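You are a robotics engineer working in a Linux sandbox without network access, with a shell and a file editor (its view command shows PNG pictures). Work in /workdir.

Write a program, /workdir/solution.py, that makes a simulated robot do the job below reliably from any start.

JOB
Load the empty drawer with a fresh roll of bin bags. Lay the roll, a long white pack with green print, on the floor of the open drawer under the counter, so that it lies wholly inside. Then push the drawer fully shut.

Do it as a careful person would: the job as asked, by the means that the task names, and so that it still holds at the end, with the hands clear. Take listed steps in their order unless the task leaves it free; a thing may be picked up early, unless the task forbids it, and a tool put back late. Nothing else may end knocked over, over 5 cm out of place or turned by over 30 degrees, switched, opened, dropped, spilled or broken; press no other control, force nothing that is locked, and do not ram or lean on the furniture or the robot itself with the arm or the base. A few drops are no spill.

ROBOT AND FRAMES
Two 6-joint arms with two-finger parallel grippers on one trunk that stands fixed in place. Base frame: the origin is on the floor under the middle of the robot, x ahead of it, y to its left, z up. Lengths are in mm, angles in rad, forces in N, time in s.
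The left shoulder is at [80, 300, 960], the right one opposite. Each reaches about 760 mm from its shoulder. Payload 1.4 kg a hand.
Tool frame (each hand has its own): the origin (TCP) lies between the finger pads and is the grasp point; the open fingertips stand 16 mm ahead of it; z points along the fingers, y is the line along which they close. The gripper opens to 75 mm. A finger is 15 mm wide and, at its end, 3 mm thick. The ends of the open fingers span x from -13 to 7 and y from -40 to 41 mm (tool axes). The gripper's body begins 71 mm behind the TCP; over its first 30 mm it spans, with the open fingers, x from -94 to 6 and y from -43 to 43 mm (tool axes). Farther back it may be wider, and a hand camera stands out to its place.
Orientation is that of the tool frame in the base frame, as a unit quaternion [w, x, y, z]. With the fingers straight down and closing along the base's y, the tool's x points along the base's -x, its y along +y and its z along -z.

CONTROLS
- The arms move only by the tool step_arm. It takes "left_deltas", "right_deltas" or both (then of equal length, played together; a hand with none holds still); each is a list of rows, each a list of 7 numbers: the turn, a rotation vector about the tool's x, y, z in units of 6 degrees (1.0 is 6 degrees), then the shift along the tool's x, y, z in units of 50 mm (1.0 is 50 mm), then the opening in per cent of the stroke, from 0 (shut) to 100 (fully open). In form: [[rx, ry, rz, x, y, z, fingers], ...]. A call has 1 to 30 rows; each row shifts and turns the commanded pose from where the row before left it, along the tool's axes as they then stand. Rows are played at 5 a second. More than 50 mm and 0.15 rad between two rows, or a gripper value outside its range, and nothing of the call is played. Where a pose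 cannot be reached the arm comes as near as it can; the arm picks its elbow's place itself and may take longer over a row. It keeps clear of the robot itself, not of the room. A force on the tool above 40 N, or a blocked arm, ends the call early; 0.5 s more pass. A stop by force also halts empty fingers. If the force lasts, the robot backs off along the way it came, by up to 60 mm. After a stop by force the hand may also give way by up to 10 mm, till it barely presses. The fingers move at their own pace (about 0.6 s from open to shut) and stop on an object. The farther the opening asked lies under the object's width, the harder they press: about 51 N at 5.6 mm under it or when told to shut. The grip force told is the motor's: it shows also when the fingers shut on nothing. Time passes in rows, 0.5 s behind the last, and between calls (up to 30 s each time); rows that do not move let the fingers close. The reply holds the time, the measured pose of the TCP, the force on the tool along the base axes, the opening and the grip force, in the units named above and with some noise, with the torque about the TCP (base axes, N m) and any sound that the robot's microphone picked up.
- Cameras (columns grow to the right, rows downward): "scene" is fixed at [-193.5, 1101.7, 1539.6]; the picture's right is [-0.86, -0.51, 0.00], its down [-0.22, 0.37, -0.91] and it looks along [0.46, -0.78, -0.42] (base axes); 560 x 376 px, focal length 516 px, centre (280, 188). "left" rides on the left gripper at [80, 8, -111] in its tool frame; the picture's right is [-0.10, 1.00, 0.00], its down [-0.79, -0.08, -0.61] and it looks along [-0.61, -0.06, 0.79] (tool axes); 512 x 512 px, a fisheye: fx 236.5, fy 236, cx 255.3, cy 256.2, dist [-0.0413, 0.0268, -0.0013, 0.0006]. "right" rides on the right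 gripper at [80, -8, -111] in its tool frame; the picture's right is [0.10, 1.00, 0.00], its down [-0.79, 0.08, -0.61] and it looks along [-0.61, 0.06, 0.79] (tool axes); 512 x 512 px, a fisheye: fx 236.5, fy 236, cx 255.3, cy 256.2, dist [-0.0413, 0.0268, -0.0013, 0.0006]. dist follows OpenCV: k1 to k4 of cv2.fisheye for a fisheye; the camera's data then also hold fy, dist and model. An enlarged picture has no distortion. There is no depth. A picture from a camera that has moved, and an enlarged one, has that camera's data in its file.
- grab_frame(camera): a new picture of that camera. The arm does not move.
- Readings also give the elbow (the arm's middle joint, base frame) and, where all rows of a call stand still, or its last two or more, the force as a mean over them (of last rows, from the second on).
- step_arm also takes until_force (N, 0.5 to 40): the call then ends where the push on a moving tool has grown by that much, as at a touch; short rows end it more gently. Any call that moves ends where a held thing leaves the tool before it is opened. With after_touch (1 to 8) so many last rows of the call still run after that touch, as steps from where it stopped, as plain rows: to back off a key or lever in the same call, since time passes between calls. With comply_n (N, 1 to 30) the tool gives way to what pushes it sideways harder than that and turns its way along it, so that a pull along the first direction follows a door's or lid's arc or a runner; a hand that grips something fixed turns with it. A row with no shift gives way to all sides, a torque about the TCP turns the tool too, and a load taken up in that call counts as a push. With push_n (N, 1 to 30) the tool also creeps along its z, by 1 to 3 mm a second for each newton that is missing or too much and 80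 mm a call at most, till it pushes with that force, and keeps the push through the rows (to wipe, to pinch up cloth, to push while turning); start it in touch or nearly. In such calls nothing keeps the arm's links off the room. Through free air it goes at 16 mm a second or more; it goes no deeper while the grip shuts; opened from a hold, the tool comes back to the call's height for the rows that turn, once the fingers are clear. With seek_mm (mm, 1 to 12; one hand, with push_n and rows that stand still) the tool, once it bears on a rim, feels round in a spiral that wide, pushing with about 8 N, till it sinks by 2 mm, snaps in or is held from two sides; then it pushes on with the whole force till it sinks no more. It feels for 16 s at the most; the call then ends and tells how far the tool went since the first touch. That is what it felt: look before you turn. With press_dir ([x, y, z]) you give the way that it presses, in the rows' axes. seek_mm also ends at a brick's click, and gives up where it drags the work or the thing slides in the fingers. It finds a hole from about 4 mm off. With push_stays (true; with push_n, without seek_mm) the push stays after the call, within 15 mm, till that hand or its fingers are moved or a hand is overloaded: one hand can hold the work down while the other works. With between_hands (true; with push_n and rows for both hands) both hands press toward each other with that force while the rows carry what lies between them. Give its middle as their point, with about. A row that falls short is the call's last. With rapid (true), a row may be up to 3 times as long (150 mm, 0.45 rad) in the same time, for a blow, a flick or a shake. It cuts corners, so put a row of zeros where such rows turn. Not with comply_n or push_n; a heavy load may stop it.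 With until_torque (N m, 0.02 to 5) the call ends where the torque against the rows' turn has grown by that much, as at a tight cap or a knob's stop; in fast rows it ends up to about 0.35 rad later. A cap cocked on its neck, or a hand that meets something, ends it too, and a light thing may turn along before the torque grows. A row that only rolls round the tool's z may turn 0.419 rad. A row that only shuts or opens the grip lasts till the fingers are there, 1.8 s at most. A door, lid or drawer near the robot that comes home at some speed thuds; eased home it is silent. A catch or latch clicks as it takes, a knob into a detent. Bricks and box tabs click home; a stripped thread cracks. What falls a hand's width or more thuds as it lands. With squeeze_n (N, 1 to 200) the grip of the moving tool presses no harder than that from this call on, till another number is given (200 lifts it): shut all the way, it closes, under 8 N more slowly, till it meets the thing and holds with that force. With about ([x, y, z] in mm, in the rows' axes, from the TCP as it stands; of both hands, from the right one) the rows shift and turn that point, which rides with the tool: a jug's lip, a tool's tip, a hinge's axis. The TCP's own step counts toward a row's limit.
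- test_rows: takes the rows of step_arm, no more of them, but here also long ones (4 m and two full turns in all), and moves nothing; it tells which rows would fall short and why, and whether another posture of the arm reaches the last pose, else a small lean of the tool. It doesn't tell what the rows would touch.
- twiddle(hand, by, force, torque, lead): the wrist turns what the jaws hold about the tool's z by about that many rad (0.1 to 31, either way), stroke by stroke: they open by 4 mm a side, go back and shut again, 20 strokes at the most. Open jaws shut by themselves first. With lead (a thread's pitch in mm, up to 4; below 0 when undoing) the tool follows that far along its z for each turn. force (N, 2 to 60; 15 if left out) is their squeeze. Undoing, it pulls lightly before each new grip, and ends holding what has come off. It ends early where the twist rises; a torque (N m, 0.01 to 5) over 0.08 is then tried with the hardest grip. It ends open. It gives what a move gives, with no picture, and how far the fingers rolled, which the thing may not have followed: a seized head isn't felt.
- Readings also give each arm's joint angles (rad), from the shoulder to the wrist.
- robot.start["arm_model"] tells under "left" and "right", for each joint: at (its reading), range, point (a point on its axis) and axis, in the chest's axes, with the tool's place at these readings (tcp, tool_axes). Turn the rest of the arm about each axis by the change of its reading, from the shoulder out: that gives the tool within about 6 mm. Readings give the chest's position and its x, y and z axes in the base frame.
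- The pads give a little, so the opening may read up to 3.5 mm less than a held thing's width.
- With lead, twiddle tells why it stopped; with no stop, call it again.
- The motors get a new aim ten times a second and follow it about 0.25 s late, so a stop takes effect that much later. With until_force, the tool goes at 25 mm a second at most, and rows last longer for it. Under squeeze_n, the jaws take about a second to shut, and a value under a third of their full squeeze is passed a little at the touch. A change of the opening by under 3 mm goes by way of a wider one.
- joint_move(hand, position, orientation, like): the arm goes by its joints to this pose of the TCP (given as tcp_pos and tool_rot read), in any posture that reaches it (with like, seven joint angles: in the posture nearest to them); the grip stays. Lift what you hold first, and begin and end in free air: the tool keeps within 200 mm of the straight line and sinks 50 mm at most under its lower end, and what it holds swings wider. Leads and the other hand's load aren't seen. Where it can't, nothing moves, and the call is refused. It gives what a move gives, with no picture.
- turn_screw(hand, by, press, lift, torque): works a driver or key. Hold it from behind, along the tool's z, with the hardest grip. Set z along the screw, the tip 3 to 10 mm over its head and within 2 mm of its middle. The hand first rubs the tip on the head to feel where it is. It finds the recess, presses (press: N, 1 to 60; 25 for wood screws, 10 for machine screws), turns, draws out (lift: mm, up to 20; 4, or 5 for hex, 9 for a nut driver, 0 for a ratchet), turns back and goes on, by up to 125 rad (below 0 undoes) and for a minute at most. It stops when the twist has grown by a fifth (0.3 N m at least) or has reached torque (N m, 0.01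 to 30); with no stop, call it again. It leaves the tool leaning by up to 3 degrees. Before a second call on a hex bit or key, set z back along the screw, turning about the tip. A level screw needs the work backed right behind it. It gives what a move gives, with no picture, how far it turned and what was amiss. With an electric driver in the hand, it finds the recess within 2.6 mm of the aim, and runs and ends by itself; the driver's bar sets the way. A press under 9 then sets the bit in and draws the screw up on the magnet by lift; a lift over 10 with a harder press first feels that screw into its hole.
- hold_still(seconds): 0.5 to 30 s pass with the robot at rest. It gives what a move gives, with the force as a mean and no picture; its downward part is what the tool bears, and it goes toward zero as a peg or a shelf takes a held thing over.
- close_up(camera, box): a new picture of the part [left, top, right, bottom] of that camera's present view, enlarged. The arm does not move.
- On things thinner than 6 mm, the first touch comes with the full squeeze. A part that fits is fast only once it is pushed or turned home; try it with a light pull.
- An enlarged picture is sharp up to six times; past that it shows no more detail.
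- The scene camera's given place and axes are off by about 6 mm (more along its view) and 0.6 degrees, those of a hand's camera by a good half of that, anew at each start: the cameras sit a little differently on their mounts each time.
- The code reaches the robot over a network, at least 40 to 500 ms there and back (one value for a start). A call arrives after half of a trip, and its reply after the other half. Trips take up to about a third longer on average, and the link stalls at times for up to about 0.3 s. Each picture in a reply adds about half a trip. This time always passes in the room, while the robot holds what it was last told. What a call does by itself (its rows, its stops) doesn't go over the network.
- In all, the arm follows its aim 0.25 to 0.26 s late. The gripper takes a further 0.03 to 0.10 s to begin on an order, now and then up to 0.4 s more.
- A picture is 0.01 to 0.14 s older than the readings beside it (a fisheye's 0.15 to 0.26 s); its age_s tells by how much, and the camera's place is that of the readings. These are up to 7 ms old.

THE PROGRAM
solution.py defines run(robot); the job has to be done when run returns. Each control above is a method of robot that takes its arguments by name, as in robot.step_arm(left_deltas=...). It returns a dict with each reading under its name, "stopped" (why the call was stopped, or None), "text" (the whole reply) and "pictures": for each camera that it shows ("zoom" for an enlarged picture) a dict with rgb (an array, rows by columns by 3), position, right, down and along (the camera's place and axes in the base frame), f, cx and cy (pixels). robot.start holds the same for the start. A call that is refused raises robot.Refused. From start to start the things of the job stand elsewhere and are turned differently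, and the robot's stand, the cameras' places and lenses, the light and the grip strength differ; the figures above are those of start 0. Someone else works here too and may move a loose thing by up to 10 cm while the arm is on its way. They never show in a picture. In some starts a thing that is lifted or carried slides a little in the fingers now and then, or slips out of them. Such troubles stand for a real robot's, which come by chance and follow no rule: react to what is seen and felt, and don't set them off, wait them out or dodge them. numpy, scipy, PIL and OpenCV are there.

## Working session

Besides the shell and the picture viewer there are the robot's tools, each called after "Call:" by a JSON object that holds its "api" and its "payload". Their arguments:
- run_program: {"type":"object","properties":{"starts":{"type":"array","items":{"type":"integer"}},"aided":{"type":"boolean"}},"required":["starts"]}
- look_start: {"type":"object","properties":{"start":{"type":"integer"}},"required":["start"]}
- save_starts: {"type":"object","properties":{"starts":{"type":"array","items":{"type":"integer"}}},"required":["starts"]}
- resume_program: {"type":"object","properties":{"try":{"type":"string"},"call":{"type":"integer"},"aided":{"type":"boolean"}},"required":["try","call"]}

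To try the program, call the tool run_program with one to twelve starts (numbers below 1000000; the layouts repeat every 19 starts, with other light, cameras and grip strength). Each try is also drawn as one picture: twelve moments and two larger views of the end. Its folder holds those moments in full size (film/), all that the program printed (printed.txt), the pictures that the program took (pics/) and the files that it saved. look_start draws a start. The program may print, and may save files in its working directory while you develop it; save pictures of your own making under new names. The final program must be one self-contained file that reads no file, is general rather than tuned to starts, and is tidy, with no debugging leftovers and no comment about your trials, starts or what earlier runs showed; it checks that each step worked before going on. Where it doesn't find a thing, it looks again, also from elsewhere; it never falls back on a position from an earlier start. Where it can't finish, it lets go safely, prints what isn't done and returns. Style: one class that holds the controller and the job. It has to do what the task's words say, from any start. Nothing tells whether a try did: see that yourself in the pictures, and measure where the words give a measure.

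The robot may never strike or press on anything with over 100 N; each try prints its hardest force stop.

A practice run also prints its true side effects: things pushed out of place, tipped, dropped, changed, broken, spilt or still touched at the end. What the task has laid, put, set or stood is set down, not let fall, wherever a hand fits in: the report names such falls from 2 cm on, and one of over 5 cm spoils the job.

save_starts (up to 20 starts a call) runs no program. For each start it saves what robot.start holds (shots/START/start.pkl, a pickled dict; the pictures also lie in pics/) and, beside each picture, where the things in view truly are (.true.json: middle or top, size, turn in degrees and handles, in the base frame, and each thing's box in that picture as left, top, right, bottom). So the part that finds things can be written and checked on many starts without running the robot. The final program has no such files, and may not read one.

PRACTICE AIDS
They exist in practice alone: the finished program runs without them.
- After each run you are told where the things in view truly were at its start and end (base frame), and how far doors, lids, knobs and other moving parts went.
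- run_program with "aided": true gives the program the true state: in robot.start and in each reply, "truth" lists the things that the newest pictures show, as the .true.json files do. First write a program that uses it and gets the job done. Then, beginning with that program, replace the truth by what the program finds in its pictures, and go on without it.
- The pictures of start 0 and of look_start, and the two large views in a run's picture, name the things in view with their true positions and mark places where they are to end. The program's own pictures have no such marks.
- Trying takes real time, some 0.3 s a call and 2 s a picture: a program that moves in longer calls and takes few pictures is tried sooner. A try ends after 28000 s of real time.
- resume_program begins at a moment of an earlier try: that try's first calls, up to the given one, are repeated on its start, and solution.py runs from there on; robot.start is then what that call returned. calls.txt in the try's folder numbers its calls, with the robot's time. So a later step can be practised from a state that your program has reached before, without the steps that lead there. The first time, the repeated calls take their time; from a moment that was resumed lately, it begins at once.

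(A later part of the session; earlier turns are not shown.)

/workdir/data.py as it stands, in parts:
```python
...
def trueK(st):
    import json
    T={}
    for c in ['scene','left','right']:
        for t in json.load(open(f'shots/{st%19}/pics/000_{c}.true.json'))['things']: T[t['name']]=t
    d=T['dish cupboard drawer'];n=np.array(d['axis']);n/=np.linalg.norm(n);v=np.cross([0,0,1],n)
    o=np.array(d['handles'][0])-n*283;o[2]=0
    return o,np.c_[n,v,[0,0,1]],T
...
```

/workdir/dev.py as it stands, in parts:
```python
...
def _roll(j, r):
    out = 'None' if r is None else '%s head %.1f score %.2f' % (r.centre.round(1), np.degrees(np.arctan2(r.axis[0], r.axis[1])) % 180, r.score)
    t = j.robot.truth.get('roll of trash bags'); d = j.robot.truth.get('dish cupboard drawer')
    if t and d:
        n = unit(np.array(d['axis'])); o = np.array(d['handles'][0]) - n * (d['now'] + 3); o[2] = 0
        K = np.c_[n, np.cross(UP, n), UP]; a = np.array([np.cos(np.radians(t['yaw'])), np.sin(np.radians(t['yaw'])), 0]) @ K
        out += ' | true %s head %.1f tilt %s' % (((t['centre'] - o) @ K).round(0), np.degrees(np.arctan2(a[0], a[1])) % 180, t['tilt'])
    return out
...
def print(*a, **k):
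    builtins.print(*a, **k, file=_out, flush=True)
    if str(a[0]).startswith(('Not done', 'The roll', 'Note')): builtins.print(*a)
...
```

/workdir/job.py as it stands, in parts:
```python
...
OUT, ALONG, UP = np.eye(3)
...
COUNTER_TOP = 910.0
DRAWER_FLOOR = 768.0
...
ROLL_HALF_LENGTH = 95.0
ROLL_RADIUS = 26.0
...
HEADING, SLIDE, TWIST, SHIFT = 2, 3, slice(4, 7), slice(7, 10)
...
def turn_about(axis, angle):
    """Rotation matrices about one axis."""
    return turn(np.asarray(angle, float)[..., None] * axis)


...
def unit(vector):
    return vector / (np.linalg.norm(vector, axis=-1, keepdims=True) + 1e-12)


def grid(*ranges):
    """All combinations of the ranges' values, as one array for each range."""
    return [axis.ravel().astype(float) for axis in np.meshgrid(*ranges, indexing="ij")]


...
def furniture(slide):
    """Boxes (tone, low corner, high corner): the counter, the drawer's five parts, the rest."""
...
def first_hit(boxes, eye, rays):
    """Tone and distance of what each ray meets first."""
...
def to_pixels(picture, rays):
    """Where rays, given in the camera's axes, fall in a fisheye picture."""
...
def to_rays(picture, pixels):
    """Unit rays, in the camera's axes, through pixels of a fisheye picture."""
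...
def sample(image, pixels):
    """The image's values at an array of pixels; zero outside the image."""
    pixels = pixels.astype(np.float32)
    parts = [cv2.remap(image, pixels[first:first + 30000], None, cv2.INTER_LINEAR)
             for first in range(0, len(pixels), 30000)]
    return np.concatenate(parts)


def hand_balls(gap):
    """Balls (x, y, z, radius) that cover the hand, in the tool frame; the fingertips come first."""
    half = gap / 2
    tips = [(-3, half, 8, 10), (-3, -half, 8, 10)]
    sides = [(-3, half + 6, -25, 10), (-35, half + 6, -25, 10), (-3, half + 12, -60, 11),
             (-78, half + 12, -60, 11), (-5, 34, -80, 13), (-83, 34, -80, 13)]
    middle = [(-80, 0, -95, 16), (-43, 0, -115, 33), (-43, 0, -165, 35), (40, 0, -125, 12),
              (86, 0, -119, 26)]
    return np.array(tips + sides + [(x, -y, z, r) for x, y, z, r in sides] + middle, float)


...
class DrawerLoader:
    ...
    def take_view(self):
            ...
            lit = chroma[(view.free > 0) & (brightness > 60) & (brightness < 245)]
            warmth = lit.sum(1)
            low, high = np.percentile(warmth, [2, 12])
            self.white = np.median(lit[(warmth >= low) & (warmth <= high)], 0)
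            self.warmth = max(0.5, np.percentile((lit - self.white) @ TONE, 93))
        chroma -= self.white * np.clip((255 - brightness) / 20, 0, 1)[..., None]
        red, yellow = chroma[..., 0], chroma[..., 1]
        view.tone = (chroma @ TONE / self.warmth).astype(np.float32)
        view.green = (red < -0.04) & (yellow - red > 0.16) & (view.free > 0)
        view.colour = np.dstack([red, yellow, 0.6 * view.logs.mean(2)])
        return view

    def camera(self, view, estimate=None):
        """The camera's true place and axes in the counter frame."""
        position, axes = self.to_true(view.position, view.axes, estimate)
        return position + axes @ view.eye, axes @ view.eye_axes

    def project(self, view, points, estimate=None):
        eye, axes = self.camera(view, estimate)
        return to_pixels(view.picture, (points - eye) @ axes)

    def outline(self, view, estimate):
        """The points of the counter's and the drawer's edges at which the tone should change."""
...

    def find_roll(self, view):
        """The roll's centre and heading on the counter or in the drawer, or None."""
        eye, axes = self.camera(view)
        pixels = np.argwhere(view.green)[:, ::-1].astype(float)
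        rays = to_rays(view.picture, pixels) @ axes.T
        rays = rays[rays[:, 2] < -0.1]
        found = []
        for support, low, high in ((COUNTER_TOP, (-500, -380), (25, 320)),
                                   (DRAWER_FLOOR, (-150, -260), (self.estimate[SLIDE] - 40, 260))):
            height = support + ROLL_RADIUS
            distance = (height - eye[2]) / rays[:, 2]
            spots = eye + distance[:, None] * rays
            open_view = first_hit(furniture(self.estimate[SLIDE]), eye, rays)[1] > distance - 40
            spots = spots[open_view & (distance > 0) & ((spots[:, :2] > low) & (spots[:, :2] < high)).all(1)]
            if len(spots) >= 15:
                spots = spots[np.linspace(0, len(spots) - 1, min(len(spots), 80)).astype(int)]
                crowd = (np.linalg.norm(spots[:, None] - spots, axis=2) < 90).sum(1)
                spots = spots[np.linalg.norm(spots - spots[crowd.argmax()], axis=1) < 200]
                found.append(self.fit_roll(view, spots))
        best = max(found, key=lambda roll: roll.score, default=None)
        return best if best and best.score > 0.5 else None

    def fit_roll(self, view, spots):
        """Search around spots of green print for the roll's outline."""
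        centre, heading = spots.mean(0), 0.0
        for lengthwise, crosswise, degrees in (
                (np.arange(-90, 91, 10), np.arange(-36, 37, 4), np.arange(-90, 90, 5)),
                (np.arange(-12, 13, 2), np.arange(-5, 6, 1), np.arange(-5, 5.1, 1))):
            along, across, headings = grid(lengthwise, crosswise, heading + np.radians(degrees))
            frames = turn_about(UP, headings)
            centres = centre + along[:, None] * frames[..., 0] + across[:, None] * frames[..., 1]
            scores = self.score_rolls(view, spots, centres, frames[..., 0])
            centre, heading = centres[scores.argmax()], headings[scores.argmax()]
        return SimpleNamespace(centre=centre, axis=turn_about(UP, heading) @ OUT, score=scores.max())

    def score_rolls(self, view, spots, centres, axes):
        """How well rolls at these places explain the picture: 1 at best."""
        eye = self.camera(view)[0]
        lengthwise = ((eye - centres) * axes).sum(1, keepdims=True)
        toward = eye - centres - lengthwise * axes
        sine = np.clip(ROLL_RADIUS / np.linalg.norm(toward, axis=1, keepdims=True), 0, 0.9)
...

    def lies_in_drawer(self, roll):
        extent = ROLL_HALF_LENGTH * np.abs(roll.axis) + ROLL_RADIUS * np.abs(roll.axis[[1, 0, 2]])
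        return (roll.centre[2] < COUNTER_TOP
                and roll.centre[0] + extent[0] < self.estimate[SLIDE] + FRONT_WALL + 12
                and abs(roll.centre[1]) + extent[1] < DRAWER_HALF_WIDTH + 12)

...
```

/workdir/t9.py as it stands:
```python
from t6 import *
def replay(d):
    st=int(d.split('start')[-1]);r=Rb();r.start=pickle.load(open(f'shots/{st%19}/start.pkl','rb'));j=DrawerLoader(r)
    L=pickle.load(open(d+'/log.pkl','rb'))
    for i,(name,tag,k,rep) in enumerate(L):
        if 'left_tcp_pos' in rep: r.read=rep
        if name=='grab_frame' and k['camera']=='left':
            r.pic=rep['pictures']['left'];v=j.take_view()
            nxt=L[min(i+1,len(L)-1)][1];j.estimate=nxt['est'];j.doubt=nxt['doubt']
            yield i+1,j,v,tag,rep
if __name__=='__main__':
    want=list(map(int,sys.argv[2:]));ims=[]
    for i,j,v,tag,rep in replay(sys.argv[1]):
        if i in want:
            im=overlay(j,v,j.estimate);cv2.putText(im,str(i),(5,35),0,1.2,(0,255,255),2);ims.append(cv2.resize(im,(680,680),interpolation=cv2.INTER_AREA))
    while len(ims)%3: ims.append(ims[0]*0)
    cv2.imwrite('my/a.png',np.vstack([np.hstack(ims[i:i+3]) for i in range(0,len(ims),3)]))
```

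```bash
cd /workdir && cut -c1-200 runs/005_start3/trace.txt; for s in 1 5 13; do echo; grep -v "^plan" runs/005_start$s/trace.txt | grep -E "until|push|Not|roll|False" | cut -c1-200; done
```

```text
   #1 step n=3 t=1.3 K [235.5, 492.9, 987.0] F [-0.6, -0.6, -2.8] gap 74.7  
   #2 step n=15 t=5.2 K [389.4, 300.0, 1124.8] F [-0.1, 0.7, -0.4] gap 0.0  
search_furniture (1.7s) (True, 'xy 623 140 head 222.2 slide 283.8 twist [-1.  -0.8  0.8] shift [-0.  -0.1  0.1] | true 629 149 slide 280')
look (0.2s) #6 good True matched 171 xy 623 140 head 222.2 slide 283.9 twist [-1.  -0.8  0.8] shift [-0.  -0.1  0.3] | true 629 149 slide 280
find_roll (0.5s) [ -35.7 -146.4  936. ] head 176.0 score 0.93 | true [ -39. -141.  937.] head 176.0 tilt 2
plan_laying (0.3s) (array([ 99., -60., 794.]), array([-0.22,  0.4 , -0.89]), array([-0.96, -0.26,  0.12]))
plan_grip (0.7s) [-1. 26. -7.  0.]
plan_way (0.0s) 1
   #7 step n=15 t=15.6 K [ -23.1 -181.  1005.2] F [1.0, 0.1, 0.6] gap 74.8  
look (0.2s) #9 good True matched 146 xy 624 142 head 222.3 slide 284.8 twist [-1.4  0.4  0.8] shift [-0.8 -0.3  0. ] | true 629 149 slide 280
find_roll (0.8s) [ -41.2 -220.   936. ] head 177.0 score 0.88 | true [ -43. -210.  937.] head 176.0 tilt 2
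plan_laying (0.3s) (array([ 78., -60., 797.]), array([-0.23,  0.33, -0.92]), array([-0.97,  0.  ,  0.24]))
plan_grip (0.7s) [ -1.  19. -14.   0.]
plan_way (0.0s) 1
   #10 step n=6 t=21.2 K [ -20.8 -239.4 1005.3] F [8.3, -0.7, 2.7] gap 74.8  
look (0.3s) #12 good True matched 152 xy 625 141 head 222.4 slide 284.6 twist [-1.3  0.6  1. ] shift [-0.7  0.7  0.6] | true 629 149 slide 280
find_roll (0.9s) [ -41.2 -222.5  936. ] head 176.0 score 0.89 | true [ -43. -210.  937.] head 176.0 tilt 2
   #13 step n=5 t=26.0 K [ -30.  -234.1  978.5] F [-4.4, 1.1, -1.0] gap 74.8  
   #14 step n=8 t=28.7 K [ -39.5 -221.9  945. ] F [-5.1, 0.7, 0.5] gap 74.8 {'until_force': 20} 
   #15 step n=2 t=29.9 K [ -42.  -219.9  940.1] F [-0.7, 1.6, 1.0] gap 74.8 {'until_force': 20} 
look (0.1s) #17 good True matched 101 xy 625 140 head 222.2 slide 284.5 twist [-1.2  0.6  1.2] shift [-1.4  1.1  0. ] | true 629 149 slide 280
find_roll (0.6s) [ -39.6 -243.   936. ] head 176.0 score 0.75 | true [ -43. -210.  937.] head 176.0 tilt 2
   #18 step n=5 t=34.2 K [ -41.4 -221.7  939.2] F [-0.6, -0.1, 0.8] gap 74.8  
   #19 step n=6 t=36.3 K [ -28.7 -234.6  973.2] F [-1.9, -0.8, -2.9] gap 74.8  
look (0.2s) #21 good True matched 127 xy 625 140 head 222.2 slide 284.5 twist [-1.2  0.5  1.2] shift [-1.2  1.2  0.1] | true 629 149 slide 280
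find_roll (0.9s) [ -38.6 -254.9  936. ] head 177.0 score 0.80 | true [ -43. -210.  937.] head 176.0 tilt 2
plan_laying (0.5s) (array([ 78., -60., 797.]), array([-0.23,  0.33, -0.92]), array([-0.97,  0.  ,  0.24]))
plan_grip (1.0s) [ -1.  19. -14.   0.]
plan_way (0.0s) 1
   #22 step n=4 t=41.7 K [ -21.8 -275.1 1006.2] F [3.9, 0.3, 1.2] gap 74.8  
look (0.4s) #24 good True matched 131 xy 626 139 head 222.5 slide 284.0 twist [-1.3  0.8  1. ] shift [-1.5  3.4  0.3] | true 629 149 slide 280
find_roll (0.9s) [ -41.7 -221.6  936. ] head 176.0 score 0.88 | true [ -43. -210.  937.] head 176.0 tilt 2
plan_laying (0.4s) (array([ 77., -60., 797.]), array([-0.23,  0.33, -0.92]), array([-0.97,  0.  ,  0.24]))
plan_grip (0.9s) [ -1.  19. -14.   0.]
plan_way (0.0s) 1
   #25 step n=3 t=47.1 K [ -21.1 -244.6 1009.5] F [-6.4, -0.3, -4.2] gap 74.8  
look (0.3s) #27 good True matched 159 xy 626 139 head 222.5 slide 283.8 twist [-1.5  0.4  0.7] shift [-0.9  2.4  1.3] | true 629 149 slide 280
find_roll (0.9s) [ -41.5 -222.7  936. ] head 176.0 score 0.87 | true [ -43. -210.  937.] head 176.0 tilt 2
   #28 step n=5 t=51.8 K [ -30.1 -235.   977.9] F [0.0, 0.7, 1.5] gap 74.8  
   #29 step n=8 t=54.5 K [ -40.9 -223.2  946.3] F [-0.5, 0.9, 1.4] gap 74.8 {'until_force': 20} 
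   #30 step n=2 t=55.7 K [ -42.4 -220.3  940.3] F [-0.7, 0.8, 1.2] gap 74.8 {'until_force': 20} 
look (0.1s) #32 good True matched 100 xy 627 140 head 222.6 slide 283.5 twist [-1.8  0.4  0.6] shift [-1.7  1.1  1.1] | true 629 149 slide 280
find_roll (0.7s) [ -42.  -210.3  936. ] head 176.0 score 0.79 | true [ -43. -210.  937.] head 176.0 tilt 2
   #33 step n=5 t=60.4 K [ -40.7 -220.1  938.6] F [-1.6, 0.6, 0.6] gap 49.4  
plan_laying (0.5s) (array([ 78., -58., 797.]), array([-0.24,  0.33, -0.91]), array([-0.97,  0.  ,  0.25]))
   #34 step n=4 t=62.6 K [ -35.8 -224.   958.7] F [-2.3, -0.4, -4.3] gap 49.4  
   #35 step n=14 t=66.2 K [ 80.2 -61.2 961.5] F [-7.1, 2.9, -4.9] gap 49.4  
   #36 step n=11 t=69.2 K [ 81.5 -61.5 818.8] F [0.2, 0.5, -0.6] gap 49.4  
   #37 step n=8 t=71.7 K [ 80.6 -60.2 796.2] F [0.1, -0.7, 3.5] gap 49.4 {'until_force': 12} 
   #38 step n=5 t=74.2 K [ 80.9 -60.3 796.5] F [0.4, 0.1, 0.2] gap 75.1  
   #39 step n=6 t=76.2 K [ 89.  -73.3 833.5] F [6.3, -2.0, -1.0] gap 75.1  
   #40 step n=8 t=78.6 K [ 87.4 -72.4 962.7] F [-1.6, 1.1, -0.9] gap 75.1  
look (0.2s) #42 good True matched 83 xy 630 144 head 223.7 slide 283.3 twist [-1.9  0.  -0.6] shift [-3.  -0.2 -2.1] | true 629 149 slide 280
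find_roll (1.1s) [ 89.3 -67.8 794. ] head 0.0 score 0.71 | true [ 87. -54. 794.] head 180.0 tilt 2
plan_strokes (2.4s) [([-28.0, -150.0, 855.0], [-0.63, 0.53, -0.57], 65, 12.3)]
plan_way (2.8s) 3
   #43 step n=16 t=91.0 K [  78.6 -288.1 1274.3] F [-0.5, -0.9, -4.6] gap 0.0  
   #44 step n=23 t=96.4 K [ 258.3 -214.8  943.3] F [0.7, -0.3, 1.5] gap 0.0  
   #45 step n=13 t=99.8 K [ 284.4 -148.7  858.3] F [0.4, 3.0, 2.7] gap 0.0  
look (0.3s) #47 good True matched 135 xy 631 145 head 224.1 slide 284.6 twist [-2.8  1.3 -1.3] shift [-1.8  0.4  1.9] | true 629 149 slide 280
   #48 step n=22 t=112.6 K [  45.8 -148.2  854.2] F [-5.9, -2.6, 2.1] gap 0.0 {'until_force': 20} 
   #49 step n=2 t=113.8 K [  45.8 -148.2  854.1] F [-5.6, -0.7, 2.3] gap 0.0 {'until_force': 20} 
   #50 step n=6 t=115.8 K [  89.3 -147.5  854.3] F [5.1, -0.4, -4.2] gap 0.0  
push (0.0s) (np.True_, 'xy 631 145 head 224.1 slide 74.1 twist [-2.8  1.3 -1.3] shift [-1.8  0.4  1.9] | true 628 149 slide 68')
look (0.3s) #52 good True matched 118 xy 631 144 head 223.9 slide 70.7 twist [-2.1  1.5 -0.9] shift [-2.1  0.6  1.8] | true 628 149 slide 68
plan_strokes (1.5s) [([-21.0, -223.0, 787.0], [-0.94, 0.0, -0.34], 0, 24.3)]
plan_way (0.0s) 1
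   #53 step n=14 t=123.1 K [  77.8 -222.1  789.2] F [-1.2, 2.7, 2.4] gap 0.0  
look (0.2s) #55 good True matched 74 xy 632 145 head 224.0 slide 71.2 twist [-3.1  1.2 -2.2] shift [-2.1 -1.   5.5] | true 628 149 slide 68
   #56 step n=13 t=131.2 K [ -19.4 -226.7  789.8] F [0.3, -0.8, -0.1] gap 0.0 {'until_force': 20} ['heard: click', 'stopped in row 12 (left hand): the force on the tool changed by as much as ']
   #57 step n=4 t=133.2 K [ -19.6 -229.1  788.7] F [0.1, -0.5, 0.3] gap 0.0 {'until_force': 20} ['stopped in row 3 (left hand): the force on the tool changed by as much as w']
   #58 step n=5 t=135.1 K [  22.8 -221.5  783.2] F [2.2, -0.1, -1.2] gap 0.0  
push (0.0s) (np.True_, 'xy 632 145 head 224.0 slide 1.9 twist [-3.1  1.2 -2.2] shift [-2.1 -1.   5.5] | true 628 149 slide -0')
look (0.2s) #60 good True matched 49 xy 632 145 head 224.0 slide 0.6 twist [-3.3  1.1 -2.2] shift [-2.  -1.   4.9] | true 628 149 slide -0
The roll lies in the drawer, and the drawer is shut.
plan_way (2.4s) 3
   #61 step n=12 t=142.6 K [  64.7 -144.   758.7] F [0.8, -1.3, -4.5] gap 0.0  
   #62 step n=22 t=147.8 K [  69.6 -202.7  933.4] F [2.9, -1.5, -2.2] gap 0.0  
   #63 step n=12 t=151.1 K [  62.8 -280.9 1130.9] F [-1.0, -1.7, -3.9] gap 0.0  

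find_roll (1.1s) [ -53.5 -180.   936. ] head 1.0 score 0.94 | true [ -54. -186.  937.] head 180.0 tilt 2
find_roll (0.9s) [ -52.1 -188.6  936. ] head 0.0 score 0.93 | true [ -54. -186.  937.] head 180.0 tilt 2
   #10 step n=8 t=22.5 K [ -52.7 -188.5  942.5] F [-0.1, 0.7, 1.5] gap 74.4 {'until_force': 20} 
   #11 step n=2 t=23.5 K [ -53.7 -187.1  938.6] F [-0.2, 0.7, 2.8] gap 74.4 {'until_force': 20} 
find_roll (0.6s) [ -52.8 -185.5  936. ] head 2.0 score 0.81 | true [ -54. -186.  937.] head 180.0 tilt 2
   #18 step n=8 t=38.0 K [ 95.1 -60.1 792.7] F [-2.3, 0.1, 4.1] gap 49.2 {'until_force': 12} 
find_roll (0.4s) [ 97.8 -66.2 794. ] head 1.0 score 0.76 | true [ 94. -62. 794.] head 180.0 tilt 2
   #29 step n=22 t=69.5 K [ 49.4 -64.  850.1] F [-2.8, -1.8, -0.4] gap 0.1 {'until_force': 20} 
   #30 step n=2 t=70.6 K [ 49.4 -64.  850.1] F [-4.0, -2.8, -1.2] gap 0.1 {'until_force': 20} 
push (0.0s) (np.True_, 'xy 590 183 head 224.6 slide 73.7 twist [ 1.   2.5 -1. ] shift [ 2.   2.6 -5.3] | true 594 185 slide 67')
   #39 step n=12 t=92.0 K [ -12.1 -224.7  788.4] F [-2.2, -2.1, 1.9] gap 0.1 {'until_force': 20} ['heard: click', 'stopped in row 10 (left hand): the force on the tool changed by as much as ']
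   #40 step n=5 t=93.8 K [ -12.3 -227.9  788.4] F [-1.6, -2.5, 1.0] gap 0.1 {'until_force': 20} ['stopped in row 3 (left hand): the force on the tool changed by as much as w']
push (0.0s) (np.True_, 'xy 591 184 head 224.9 slide 9.2 twist [ 0.2  1.5 -1. ] shift [ 0.2  1.1 -5.9] | true 593 184 slide -0')
The roll lies in the drawer, and the drawer is shut.

find_roll (0.8s) [ -51.8 -195.4  936. ] head 1.0 score 0.95 | true [ -54. -201.  937.] head 180.0 tilt 2
find_roll (0.3s) [ -52.8 -205.1  936. ] head 1.0 score 0.92 | true [ -54. -201.  937.] head 180.0 tilt 2
   #10 step n=8 t=21.2 K [ -52.9 -206.   943. ] F [-0.1, 0.1, 1.2] gap 74.3 {'until_force': 20} 
   #11 step n=2 t=22.1 K [ -53.6 -205.3  940.4] F [-1.1, 1.0, 1.9] gap 74.3 {'until_force': 20} 
find_roll (0.4s) [ -50.5 -195.6  936. ] head 1.0 score 0.81 | true [ -54. -201.  937.] head 180.0 tilt 2
   #18 step n=8 t=36.4 K [ 77.  -62.6 795.5] F [-1.2, 0.1, 4.5] gap 49.5 {'until_force': 12} 
find_roll (1.0s) [ 79.5 -67.1 794. ] head 1.0 score 0.72 | true [ 77. -57. 794.] head 180.0 tilt 2
   #29 step n=22 t=68.7 K [ 50.8 -64.3 842.9] F [0.3, -7.2, -3.4] gap 0.0 {'until_force': 20} 
   #30 step n=2 t=69.6 K [ 50.8 -64.4 842.8] F [-0.5, -4.6, -2.8] gap 0.0 {'until_force': 20} 
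push (0.0s) (np.True_, 'xy 554 226 head 224.1 slide 75.2 twist [-0.4 -0.7  2.9] shift [-2.1 -0.3 -6.3] | true 558 220 slide 69')
   #39 step n=13 t=89.8 K [ -15.4 -165.   790.4] F [-0.7, 0.4, 1.2] gap 0.0 {'until_force': 20} ['heard: click', 'stopped in row 11 (left hand): the force on the tool changed by as much as ']
   #40 step n=5 t=91.5 K [ -15.4 -167.   789.4] F [0.0, -1.0, 0.4] gap 0.0 {'until_force': 20} ['stopped in row 4 (left hand): the force on the tool changed by as much as w']
push (0.0s) (np.True_, 'xy 554 227 head 224.2 slide 6.1 twist [-1.4 -0.2  2. ] shift [-1.5 -1.7 -1.4] | true 558 220 slide -0')
The roll lies in the drawer, and the drawer is shut.

find_roll (1.1s) [ -55.2 -168.6  936. ] head 2.0 score 0.83 | true [ -54. -156.  937.] head 0.0 tilt 2
find_roll (0.5s) [ -34.5 -219.2  936. ] head 0.0 score 0.81 | true [ -35. -219.  937.] head 178.0 tilt 2
find_roll (0.4s) [ -33.5 -225.6  936. ] head 2.0 score 0.78 | true [ -35. -219.  937.] head 178.0 tilt 2
   #13 step n=8 t=26.6 K [ -34.3 -226.4  942.2] F [-0.6, -0.2, 2.0] gap 74.9 {'until_force': 20} 
   #14 step n=2 t=27.7 K [ -34.5 -225.9  938.2] F [-0.9, 1.0, 3.4] gap 74.9 {'until_force': 20} 
find_roll (1.0s) [ -34. -226.  936.] head 179.0 score 0.78 | true [ -35. -219.  937.] head 178.0 tilt 2
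find_roll (0.7s) [  -7.7 -212.   936. ] head 2.0 score 0.77 | true [  -9. -201.  937.] head 2.0 tilt 2
find_roll (0.6s) [ -13.9 -208.2  936. ] head 178.0 score 0.84 | true [ -14. -202.  937.] head 178.0 tilt 2
find_roll (0.7s) [ -14.2 -209.6  936. ] head 179.0 score 0.80 | true [ -14. -202.  937.] head 178.0 tilt 2
   #31 step n=8 t=57.5 K [ -16.  -210.8  945.7] F [-1.2, 0.0, 1.2] gap 75.1 {'until_force': 20} 
   #32 step n=2 t=58.7 K [ -17.8 -207.6  937.2] F [-0.1, 0.7, 1.1] gap 75.1 {'until_force': 20} 
find_roll (0.8s) [ -11.9 -208.8  936. ] head 0.0 score 0.77 | true [ -14. -202.  937.] head 178.0 tilt 2
   #39 step n=8 t=74.0 K [118.1 -95.4 791.3] F [2.5, 1.1, 2.1] gap 49.4 {'until_force': 12} 
find_roll (1.0s) [117.8 -95.8 794. ] head 165.0 score 0.75 | true [109. -86. 794.] head 165.0 tilt 2
   #50 step n=30 t=110.7 K [ -22.4 -225.6  791.8] F [-0.3, -0.8, 1.0] gap 0.0 {'until_force': 20} ['heard: click', 'stopped in row 30 (left hand): the force on the tool changed by as much as ']
   #51 step n=4 t=112.8 K [ -22.3 -227.9  790.6] F [-0.2, -1.3, 0.6] gap 0.0 {'until_force': 20} ['stopped in row 4 (left hand): the force on the tool changed by as much as w']
push (0.0s) (np.True_, 'xy 639 560 head 271.1 slide 1.5 twist [-0.7  3.8  4.2] shift [-1.8  1.6  0.3] | true 639 550 slide -0')
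look (0.2s) #54 good False matched 39 xy 639 560 head 271.1 slide 1.5 twist [-0.7  3.8  4.2] shift [-1.8  1.6  0.3] | true 639 550 slide -0
The roll lies in the drawer, and the drawer is shut.
```

```bash
cd /workdir && cat > t10.py <<'E'
from t9 import *
def true_roll(st,rep,last={}):
    for t in rep.get('truth') or []:
        if t['name']=='roll of trash bags': last[st]=t
    t=last.get(st);o,K,_=trueK(st)
    if t is None: return None
    return SimpleNamespace(centre=(t['centre']-o)@K,axis=np.array([np.cos(np.radians(t['yaw'])),np.sin(np.radians(t['yaw'])),0])@K,tilt=t['tilt'])
def draw_roll(im,j,v,r,col):
    lv=np.cross(UP,r.axis)
    for s in (-70,0,70):
        a=np.linspace(0,2*np.pi,30)[:,None];P=r.centre+s*r.axis+26*(np.cos(a)*lv+np.sin(a)*UP)
        cv2.polylines(im,[(2*j.project(v,P)).astype(np.int32)],0,col,1)
    for s in (-95,95):
        P=r.centre+s*r.axis+np.linspace(-25,25,5)[:,None]*lv;cv2.polylines(im,[(2*j.project(v,P)).astype(np.int32)],0,col,2)
if __name__=='__main__':
    ims=[]
    for a in sys.argv[1:]:
        d,w=a.split(':');want=list(map(int,w.split(',')));st=int(d.split('start')[-1])
        for i,j,v,tag,rep in replay('runs/'+d):
            t=true_roll(st,rep)
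            if i in want:
                im=cv2.resize(np.ascontiguousarray(np.asarray(v.picture['rgb'])[...,::-1]),None,fx=2,fy=2)
                g=cv2.resize(v.green.astype(np.uint8),None,fx=2,fy=2);im[(g>0)&(np.indices(g.shape).sum(0)%4==0)]=(0,255,0)
                r=j.find_roll(v)
                if r: draw_roll(im,j,v,r,(0,0,255))
                if t: draw_roll(im,j,v,t,(255,128,0))
                cv2.putText(im,'%d:%d %.2f'%(st,i,r.score if r else 0),(5,35),0,1.2,(0,255,255),2);ims.append(cv2.resize(im,(680,680),interpolation=cv2.INTER_AREA))
    while len(ims)%3: ims.append(ims[0]*0)
    cv2.imwrite('my/a.png',np.vstack([np.hstack(ims[i:i+3]) for i in range(0,len(ims),3)]))
E
python3 t10.py 005_start11:9,14,33 005_start3:21 005_start2:14,19
```

```text
(no output)
```

View /workdir/my/a.png

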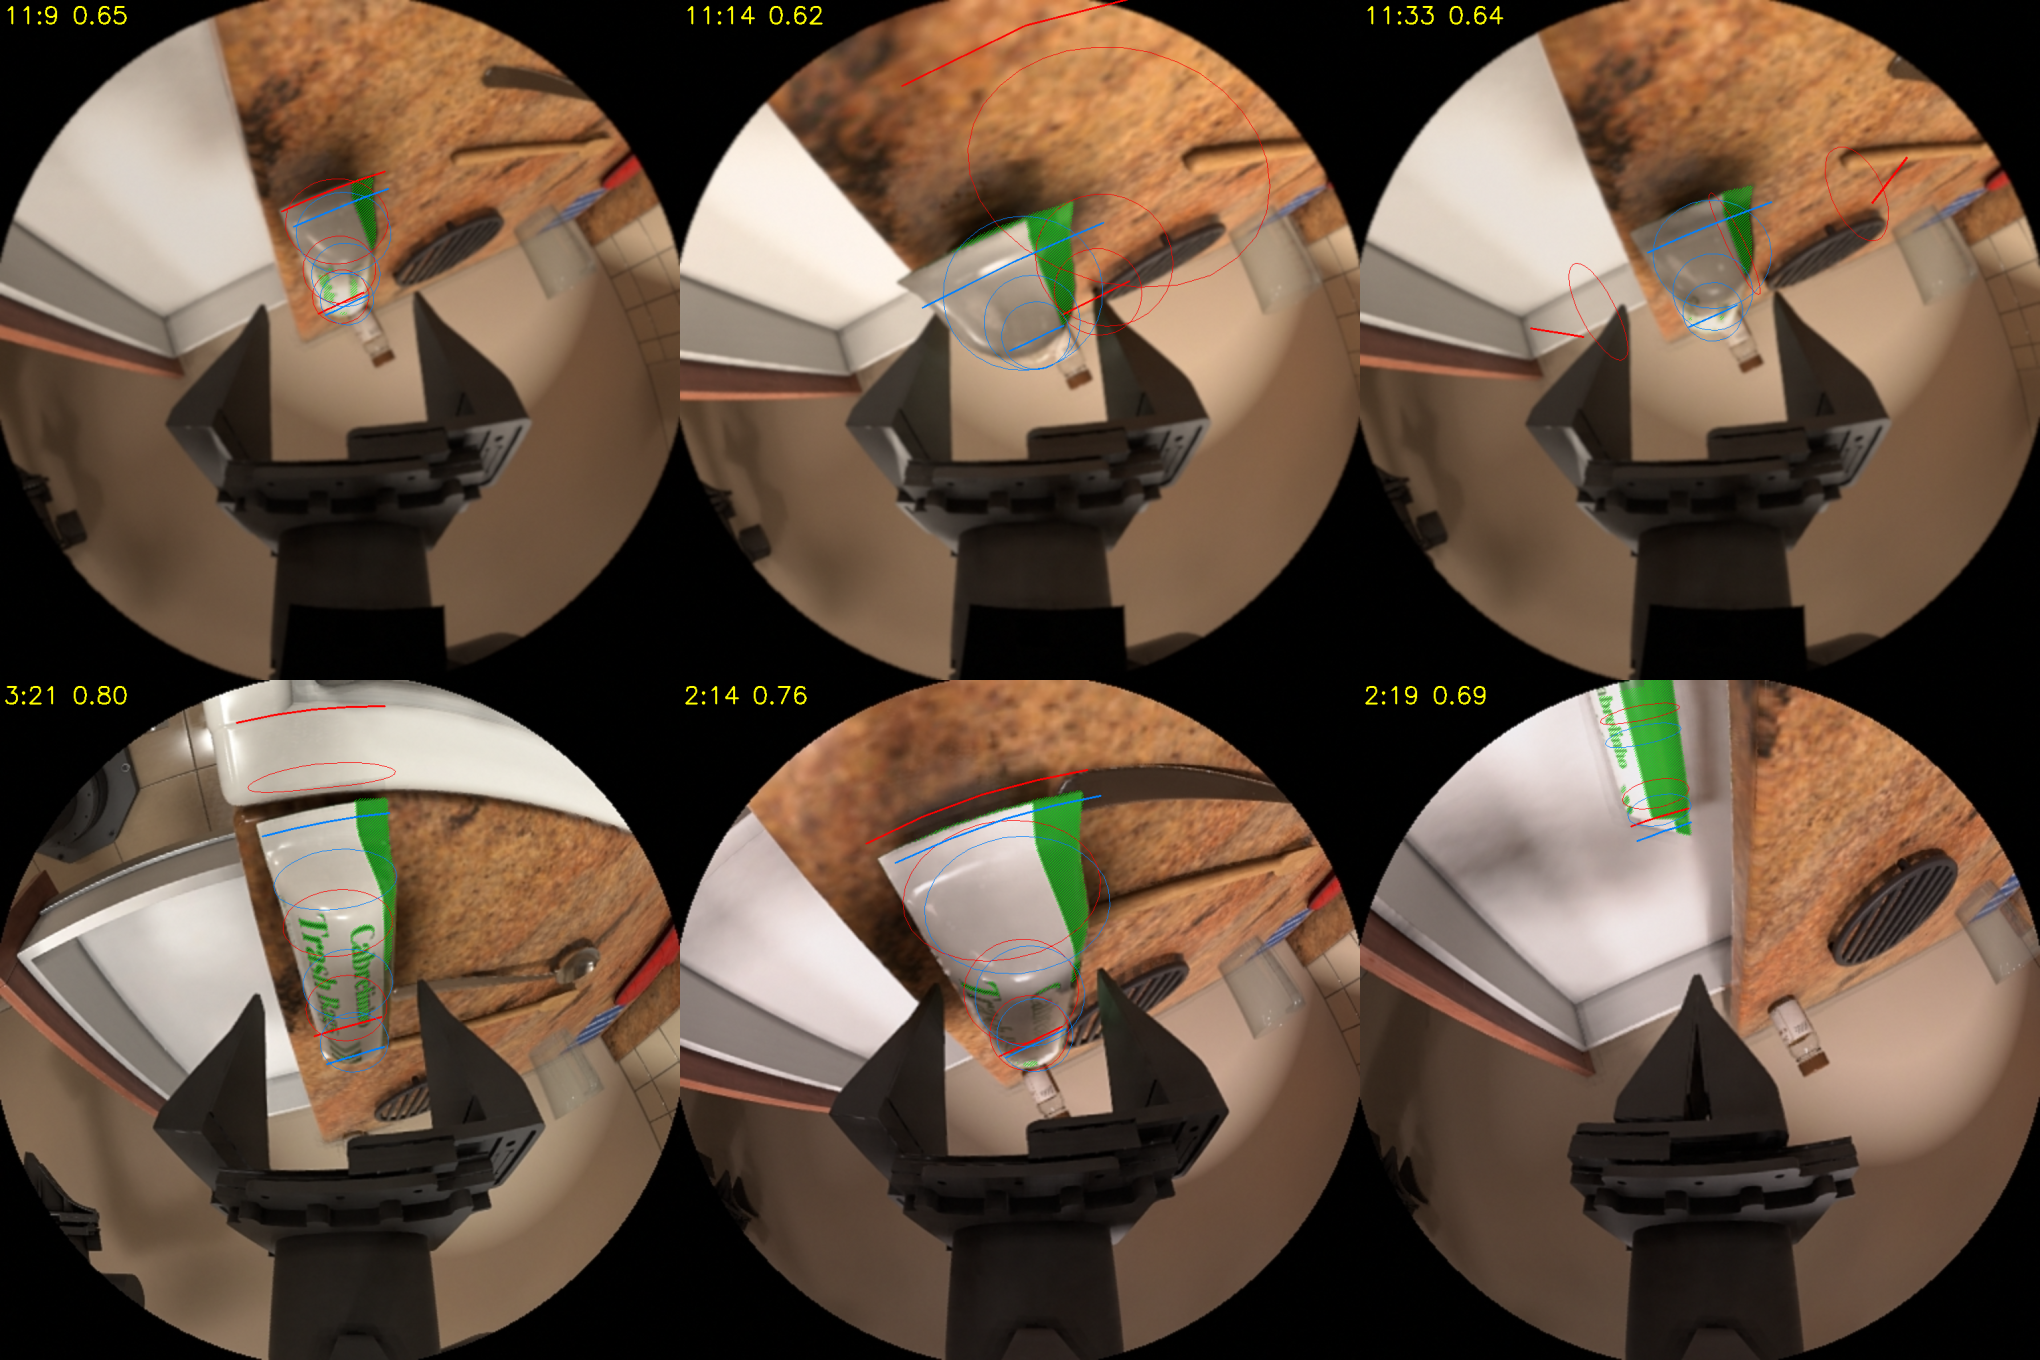

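```bash
cd /workdir && python3 - <<'E'
s=open('job.py').read()
a=s.index('    def find_roll(self, view):');b=s.index('    def lies_in_drawer(self')
s=s[:a]+'''    def find_roll(self, view):
        """The roll's centre and axis on the counter or in the drawer, or None."""
        eye, axes = self.camera(view)
        pixels = np.argwhere(view.green)[:, ::-1].astype(float)
        rays = to_rays(view.picture, pixels) @ axes.T
        rays = rays[rays[:, 2] < -0.03][::1 + len(rays) // 2000]
        depth = first_hit(furniture(self.estimate[SLIDE]), eye, rays)[1]
        found = []
        for support, low, high in ((COUNTER_TOP, (-500, -400), (40, 320)),
                                   (DRAWER_FLOOR, (-250, -270), (self.estimate[SLIDE] - 30, 270))):
            distance = (support + ROLL_RADIUS - eye[2]) / rays[:, 2]
            spots = eye + distance[:, None] * rays
            within = ((spots[:, :2] > low) & (spots[:, :2] < high)).all(1)
            spots = spots[within & (distance > 0) & (depth > distance - 40)]
            if len(spots) >= 15:
                spots = spots[np.linspace(0, len(spots) - 1, 50).astype(int)]
                crowd = (np.linalg.norm(spots[:, None] - spots, axis=2) < 90).sum(1)
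                spots = spots[np.linalg.norm(spots - spots[crowd.argmax()], axis=1) < 200]
                found.append(self.fit_roll(view, spots))
        best = max(found, key=lambda roll: roll.score, default=None)
        return best if best and best.score > 0.5 else None

    def fit_roll(self, view, spots):
        """Search around spots of green print for the roll's outline."""
        middle = np.median(spots, 0)
        along, across, headings = grid(np.arange(-96, 97, 12), np.arange(-36, 37, 6),
                                       np.radians(np.arange(-90, 90, 7.5)))
        places = np.column_stack([along, across, headings])
        random = np.random.default_rng(0)
        for band, spread in ((7, 1.0), (5, 0.6), (4, 0.4), (3, 0.25), (3, 0.0)):
            frames = turn_about(UP, places[:, 2])
            centres = middle + np.einsum("nij,nj->ni", frames[..., :2], places[:, :2])
            scores = self.score_rolls(view, spots, centres, frames, band)
            best = np.argsort(-scores)[:30]
            places = np.repeat(places[best], 20, 0)
            places += spread * random.normal(0, (10, 4, 0.08), places.shape)
        return SimpleNamespace(centre=centres[best].mean(0), axis=frames[best[0], :, 0], score=scores.max())

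    def score_rolls(self, view, spots, centres, frames, band):
        """How well the outlines of rolls at these places explain the picture: 1 at best."""
        eye, eye_axes = self.camera(view)
        count = len(centres)
        corners = unit(centres[:, None] + roll_shape() @ frames.swapaxes(1, 2) - eye)
        ahead = unit(corners.mean(1))
        aside = unit(np.cross(ahead, frames[..., 0]))
        facing = np.stack([aside, np.cross(ahead, aside), ahead], 2)
        angles = np.linspace(0, 2 * np.pi, 33)
        compass = np.array([np.cos(angles), np.sin(angles)])

        def extent(rays):
            seen = rays @ facing
            return seen[..., :2] / np.maximum(seen[..., 2:], 0.05) @ compass

        reach = extent(corners)
        polygon = np.take_along_axis(corners, reach.argmax(1)[..., None], 1)
        run = np.cumsum(np.linalg.norm(np.diff(polygon, axis=1, prepend=polygon[:, :1]), axis=2), 1)
        run = run / (run[:, -1:] + 1e-9) + 2 * np.arange(count)[:, None]
        marks = (np.arange(40) + 0.5) / 40 + 2 * np.arange(count)[:, None]
        rim = unit(np.dstack([np.interp(marks, run.ravel(), part.ravel()) for part in np.moveaxis(polygon, 2, 0)]))
        outward = unit(np.cross(np.roll(rim, -1, 1) - np.roll(rim, 1, 1), rim))
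        distance = np.linalg.norm(centres - eye, axis=1)[:, None, None]
        outward *= np.maximum(band / distance, 2 / view.picture["f"])
        inner, outer, core = (to_pixels(view.picture, rays @ eye_axes)
                              for rays in (rim - outward, rim + outward, rim + ahead[:, None]))

        contrast = np.linalg.norm(sample(view.colour, inner) - sample(view.colour, outer), axis=2)
        free = np.minimum(sample(view.free, inner), sample(view.free, outer))
        edge = np.tanh(contrast / 0.35) * (1 - sample(view.warm, inner)) * (1 - sample(view.green, outer))
        edge = (free * edge + (1 - free) * 0.3).mean(1)
        beyond = (extent(unit(spots - eye)) - reach.max(1, keepdims=True)).max(2) * distance[..., 0]
        covered = np.clip(1 - beyond / band, 0, 1).mean(1)
        return 0.7 * edge + 0.3 * covered - 0.3 * sample(view.warm, core).mean(1)

'''+s[b:]
s=s.replace('''def hand_balls(gap):''','''def roll_shape():
    """Points whose hull is the roll: a round body and two flat ends, its length along x."""
    x, angle = grid((-66, 66), np.radians(np.arange(0, 360, 30)))
    body = np.column_stack([x, ROLL_RADIUS * np.cos(angle), ROLL_RADIUS * np.sin(angle)])
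    ends = np.column_stack(grid((-ROLL_HALF_LENGTH, ROLL_HALF_LENGTH), (-24, 24), 0))
    return np.vstack([body, ends])


def hand_balls(gap):''')
s=s.replace('''        view.green = (red < -0.04) & (yellow - red > 0.16) & (view.free > 0)
''','''        view.warm = np.clip(view.tone / 0.6 - 0.4, 0, 1) * view.free
        view.green = ((red < -0.04) & (yellow - red > 0.16)) * view.free
''')
open('job.py','w').write(s)
E
cat > t11.py <<'E'
from t10 import *
from multiprocessing import Pool
def one(d):
    st=int(d.split('start')[-1]);out=[]
    for i,j,v,tag,rep in replay(d):
        t=true_roll(st,rep)
        if j.estimate is None or t is None or j.estimate[SLIDE]<250 or j.camera(v)[0][2]<900 and j.gap==0: continue
        if not any(x['name']=='roll of trash bags' for x in rep.get('truth') or []): 
            r=j.find_roll(v);out.append('%s:%d absent %s'%(d[5:],i,r and round(r.score,2)));continue
        t0=time.time();r=j.find_roll(v)
        if r is None: out.append('%s:%d NONE'%(d[5:],i));continue
        e=r.centre-t.centre;lv=np.cross(UP,t.axis);h=np.degrees(np.arcsin(r.axis@lv))*np.sign(r.axis@t.axis)
        bad=abs(e@t.axis)>20 or abs(e@lv)>8 or abs(h)>6 or abs(e[2])>20 or r.score<0.62
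        out.append(('%s:%d along %.0f across %.1f head %.1f z %.0f score %.2f %.1fs %s'%(d[5:],i,e@t.axis,e@lv,h,t.centre[2],r.score,time.time()-t0,'BAD' if bad else ''),(e@t.axis,e@lv,h,r.score,t.centre[2],bad)))
    return out
if __name__=='__main__':
    ds=sorted(sum((glob.glob('runs/'+p) for p in sys.argv[2:]),[]));A=[]
    for out in Pool(2).map(one,ds):
        for o in out:
            if isinstance(o,str): print(o)
            else:
                A.append(o[1])
                if o[1][-1] or sys.argv[1]=='v': print(o[0])
    A=np.array(A)
    for n,m in (('counter',A[:,4]>900),('drawer',A[:,4]<900)): print(n,m.sum(),'rms',np.sqrt((A[m,:3]**2).mean(0)),'score',np.percentile(A[m,3]*100,[0,10,50]))
E
export OMP_NUM_THREADS=1 OPENBLAS_NUM_THREADS=1; python3 t11.py v '00[45]_*'
```

```text
004_start0:4 along -0 across 2.5 head 0.9 z 937 score 0.92 1.2s 
004_start0:6 along -1 across 1.9 head 1.4 z 937 score 0.92 0.4s 
004_start0:11 along 3 across 2.7 head 0.2 z 937 score 0.85 0.4s 
004_start0:18 along 0 across 1.6 head 1.3 z 937 score 0.81 0.4s 
004_start0:23 along -2 across 1.3 head 0.9 z 937 score 0.89 0.4s 
004_start0:30 along -3 across 2.4 head 0.1 z 937 score 0.90 0.5s 
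004_start0:33 along -3 across 1.5 head 0.9 z 937 score 0.89 0.3s 
004_start0:40 along -3 across 1.3 head 1.1 z 937 score 0.85 0.4s 
004_start0:43 along -3 across 1.7 head 0.6 z 937 score 0.90 0.3s 
004_start0:50 along -4 across 2.7 head 0.2 z 937 score 0.92 0.4s 
004_start0:53 along -2 across 1.9 head 0.7 z 937 score 0.90 0.4s 
004_start0:58 along -5 across 3.2 head 0.5 z 937 score 0.88 0.6s 
004_start0:68 along -3 across 2.9 head -0.4 z 794 score 0.74 0.3s 
004_start0:73 NONE
005_start1:3 along 3 across -0.4 head -0.3 z 937 score 0.93 1.3s 
005_start1:5 along 3 across -0.3 head -0.6 z 937 score 0.92 0.4s 
005_start1:8 along 1 across -1.6 head 0.2 z 937 score 0.87 0.4s 
005_start1:13 along 1 across -2.6 head 0.2 z 937 score 0.84 0.4s 
005_start1:23 along 3 across -4.6 head -1.4 z 794 score 0.76 0.3s 
005_start1:28 along 1 across -8.2 head -0.2 z 794 score 0.71 0.5s BAD
005_start11:4 along -9 across -3.4 head 4.5 z 937 score 0.82 0.4s 
005_start11:6 along -9 across -2.5 head 4.5 z 937 score 0.84 0.3s 
005_start11:9 along -13 across -5.8 head 1.6 z 937 score 0.69 0.3s 
005_start11:14 along -9 across -9.2 head 0.5 z 937 score 0.57 0.3s BAD
005_start11:18 along -10 across -7.3 head -2.2 z 937 score 0.62 0.6s 
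005_start11:21 along -8 across -2.0 head 2.2 z 937 score 0.69 0.4s 
005_start11:24 along -6 across -5.0 head 3.5 z 937 score 0.70 0.3s 
005_start11:29 along -5 across -0.4 head 5.4 z 937 score 0.55 0.4s BAD
005_start11:33 along -13 across -6.6 head 2.1 z 937 score 0.63 0.3s 
005_start13:3 along -8 across -0.6 head -0.5 z 937 score 0.84 0.4s 
005_start13:5 along -9 across -0.6 head -1.8 z 937 score 0.83 0.4s 
005_start13:8 along -0 across -0.1 head -3.6 z 937 score 0.74 0.8s 
005_start13:11 along 2 across 0.4 head -2.0 z 937 score 0.75 0.4s 
005_start13:16 along -1 across -1.8 head -2.2 z 937 score 0.78 0.4s 
005_start13:21 along 4 across 0.0 head 0.9 z 937 score 0.75 0.4s 
005_start13:26 along -1 across 0.9 head -1.0 z 937 score 0.83 0.9s 
005_start13:29 along -2 across 1.4 head -0.8 z 937 score 0.79 0.7s 
005_start13:34 along -5 across -2.0 head -2.3 z 937 score 0.81 0.3s 
005_start13:44 along -7 across -5.1 head -0.4 z 794 score 0.77 0.3s 
005_start13:49 NONE
005_start2:4 along -1 across -1.1 head -0.5 z 937 score 0.79 0.9s 
005_start2:6 along -1 across -1.7 head -1.6 z 937 score 0.79 0.3s 
005_start2:9 along -6 across -2.8 head 0.5 z 937 score 0.87 0.4s 
005_start2:14 along -3 across -4.4 head 0.8 z 937 score 0.90 0.4s 
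005_start2:19 along 4 across 0.3 head -1.9 z 793 score 0.64 0.4s 
005_start3:4 along -0 across -2.1 head 0.8 z 937 score 0.94 0.6s 
005_start3:6 along -0 across -2.2 head 1.1 z 937 score 0.94 0.4s 
005_start3:9 along -1 across -1.8 head -0.5 z 937 score 0.87 0.3s 
005_start3:12 along -6 across -0.0 head 0.3 z 937 score 0.94 0.3s 
005_start3:17 along -6 across -1.6 head -0.3 z 937 score 0.91 0.3s 
005_start3:21 along -8 across 0.5 head 0.8 z 937 score 0.91 0.4s 
005_start3:24 along -10 across -0.0 head 0.4 z 937 score 0.94 0.8s 
005_start3:27 along -8 across -0.0 head -0.6 z 937 score 0.94 0.3s 
005_start3:32 along -8 across -0.9 head 0.1 z 937 score 0.92 0.3s 
005_start3:42 along -7 across -2.0 head -0.2 z 794 score 0.72 0.4s 
005_start3:47 along -1 across -5.4 head 2.4 z 794 score 0.67 0.5s 
005_start5:3 along 3 across -1.8 head -0.5 z 937 score 0.90 0.5s 
005_start5:5 along 4 across -1.9 head -0.8 z 937 score 0.90 0.8s 
005_start5:8 along -0 across -1.1 head -0.7 z 937 score 0.95 0.4s 
005_start5:13 along -1 across -2.6 head -0.8 z 937 score 0.91 0.4s 
005_start5:23 along -2 across -2.2 head -0.6 z 794 score 0.75 0.8s 
005_start5:28 along 3 across 0.8 head -1.3 z 794 score 0.77 0.3s 
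counter 51 rms [5.5 2.8 1.7] score [54.7 69.4 87.2]
drawer 9 rms [4.  4.2 1.3] score [64.2 66.8 73.6]
```

```bash
cd /workdir && cat > t12.py <<'E'
from t10 import *
ims=[]
for a in sys.argv[1:]:
    d,w=a.split(':');want=list(map(int,w.split(',')));st=int(d.split('start')[-1])
    for i,j,v,tag,rep in replay('runs/'+d):
        if i in want:
            im=cv2.resize(np.ascontiguousarray(np.asarray(v.picture['rgb'])[...,::-1]),None,fx=2,fy=2)
            r=j.find_roll(v)
            if r: draw_roll(im,j,v,r,(0,0,255))
            cv2.putText(im,'%d:%d %.2f'%(st,i,r.score if r else 0),(205,135),0,1.2,(0,255,255),2)
            t=cv2.resize(cv2.applyColorMap(np.clip(v.tone*200+20,0,255).astype(np.uint8),cv2.COLORMAP_JET),None,fx=2,fy=2)
            ims.append(np.vstack([im[100:700,200:800],t[100:700,200:800]]))
cv2.imwrite('my/a.png',np.hstack(ims))
E
python3 t12.py 005_start11:9,14,29
```

```text
(no output)
```

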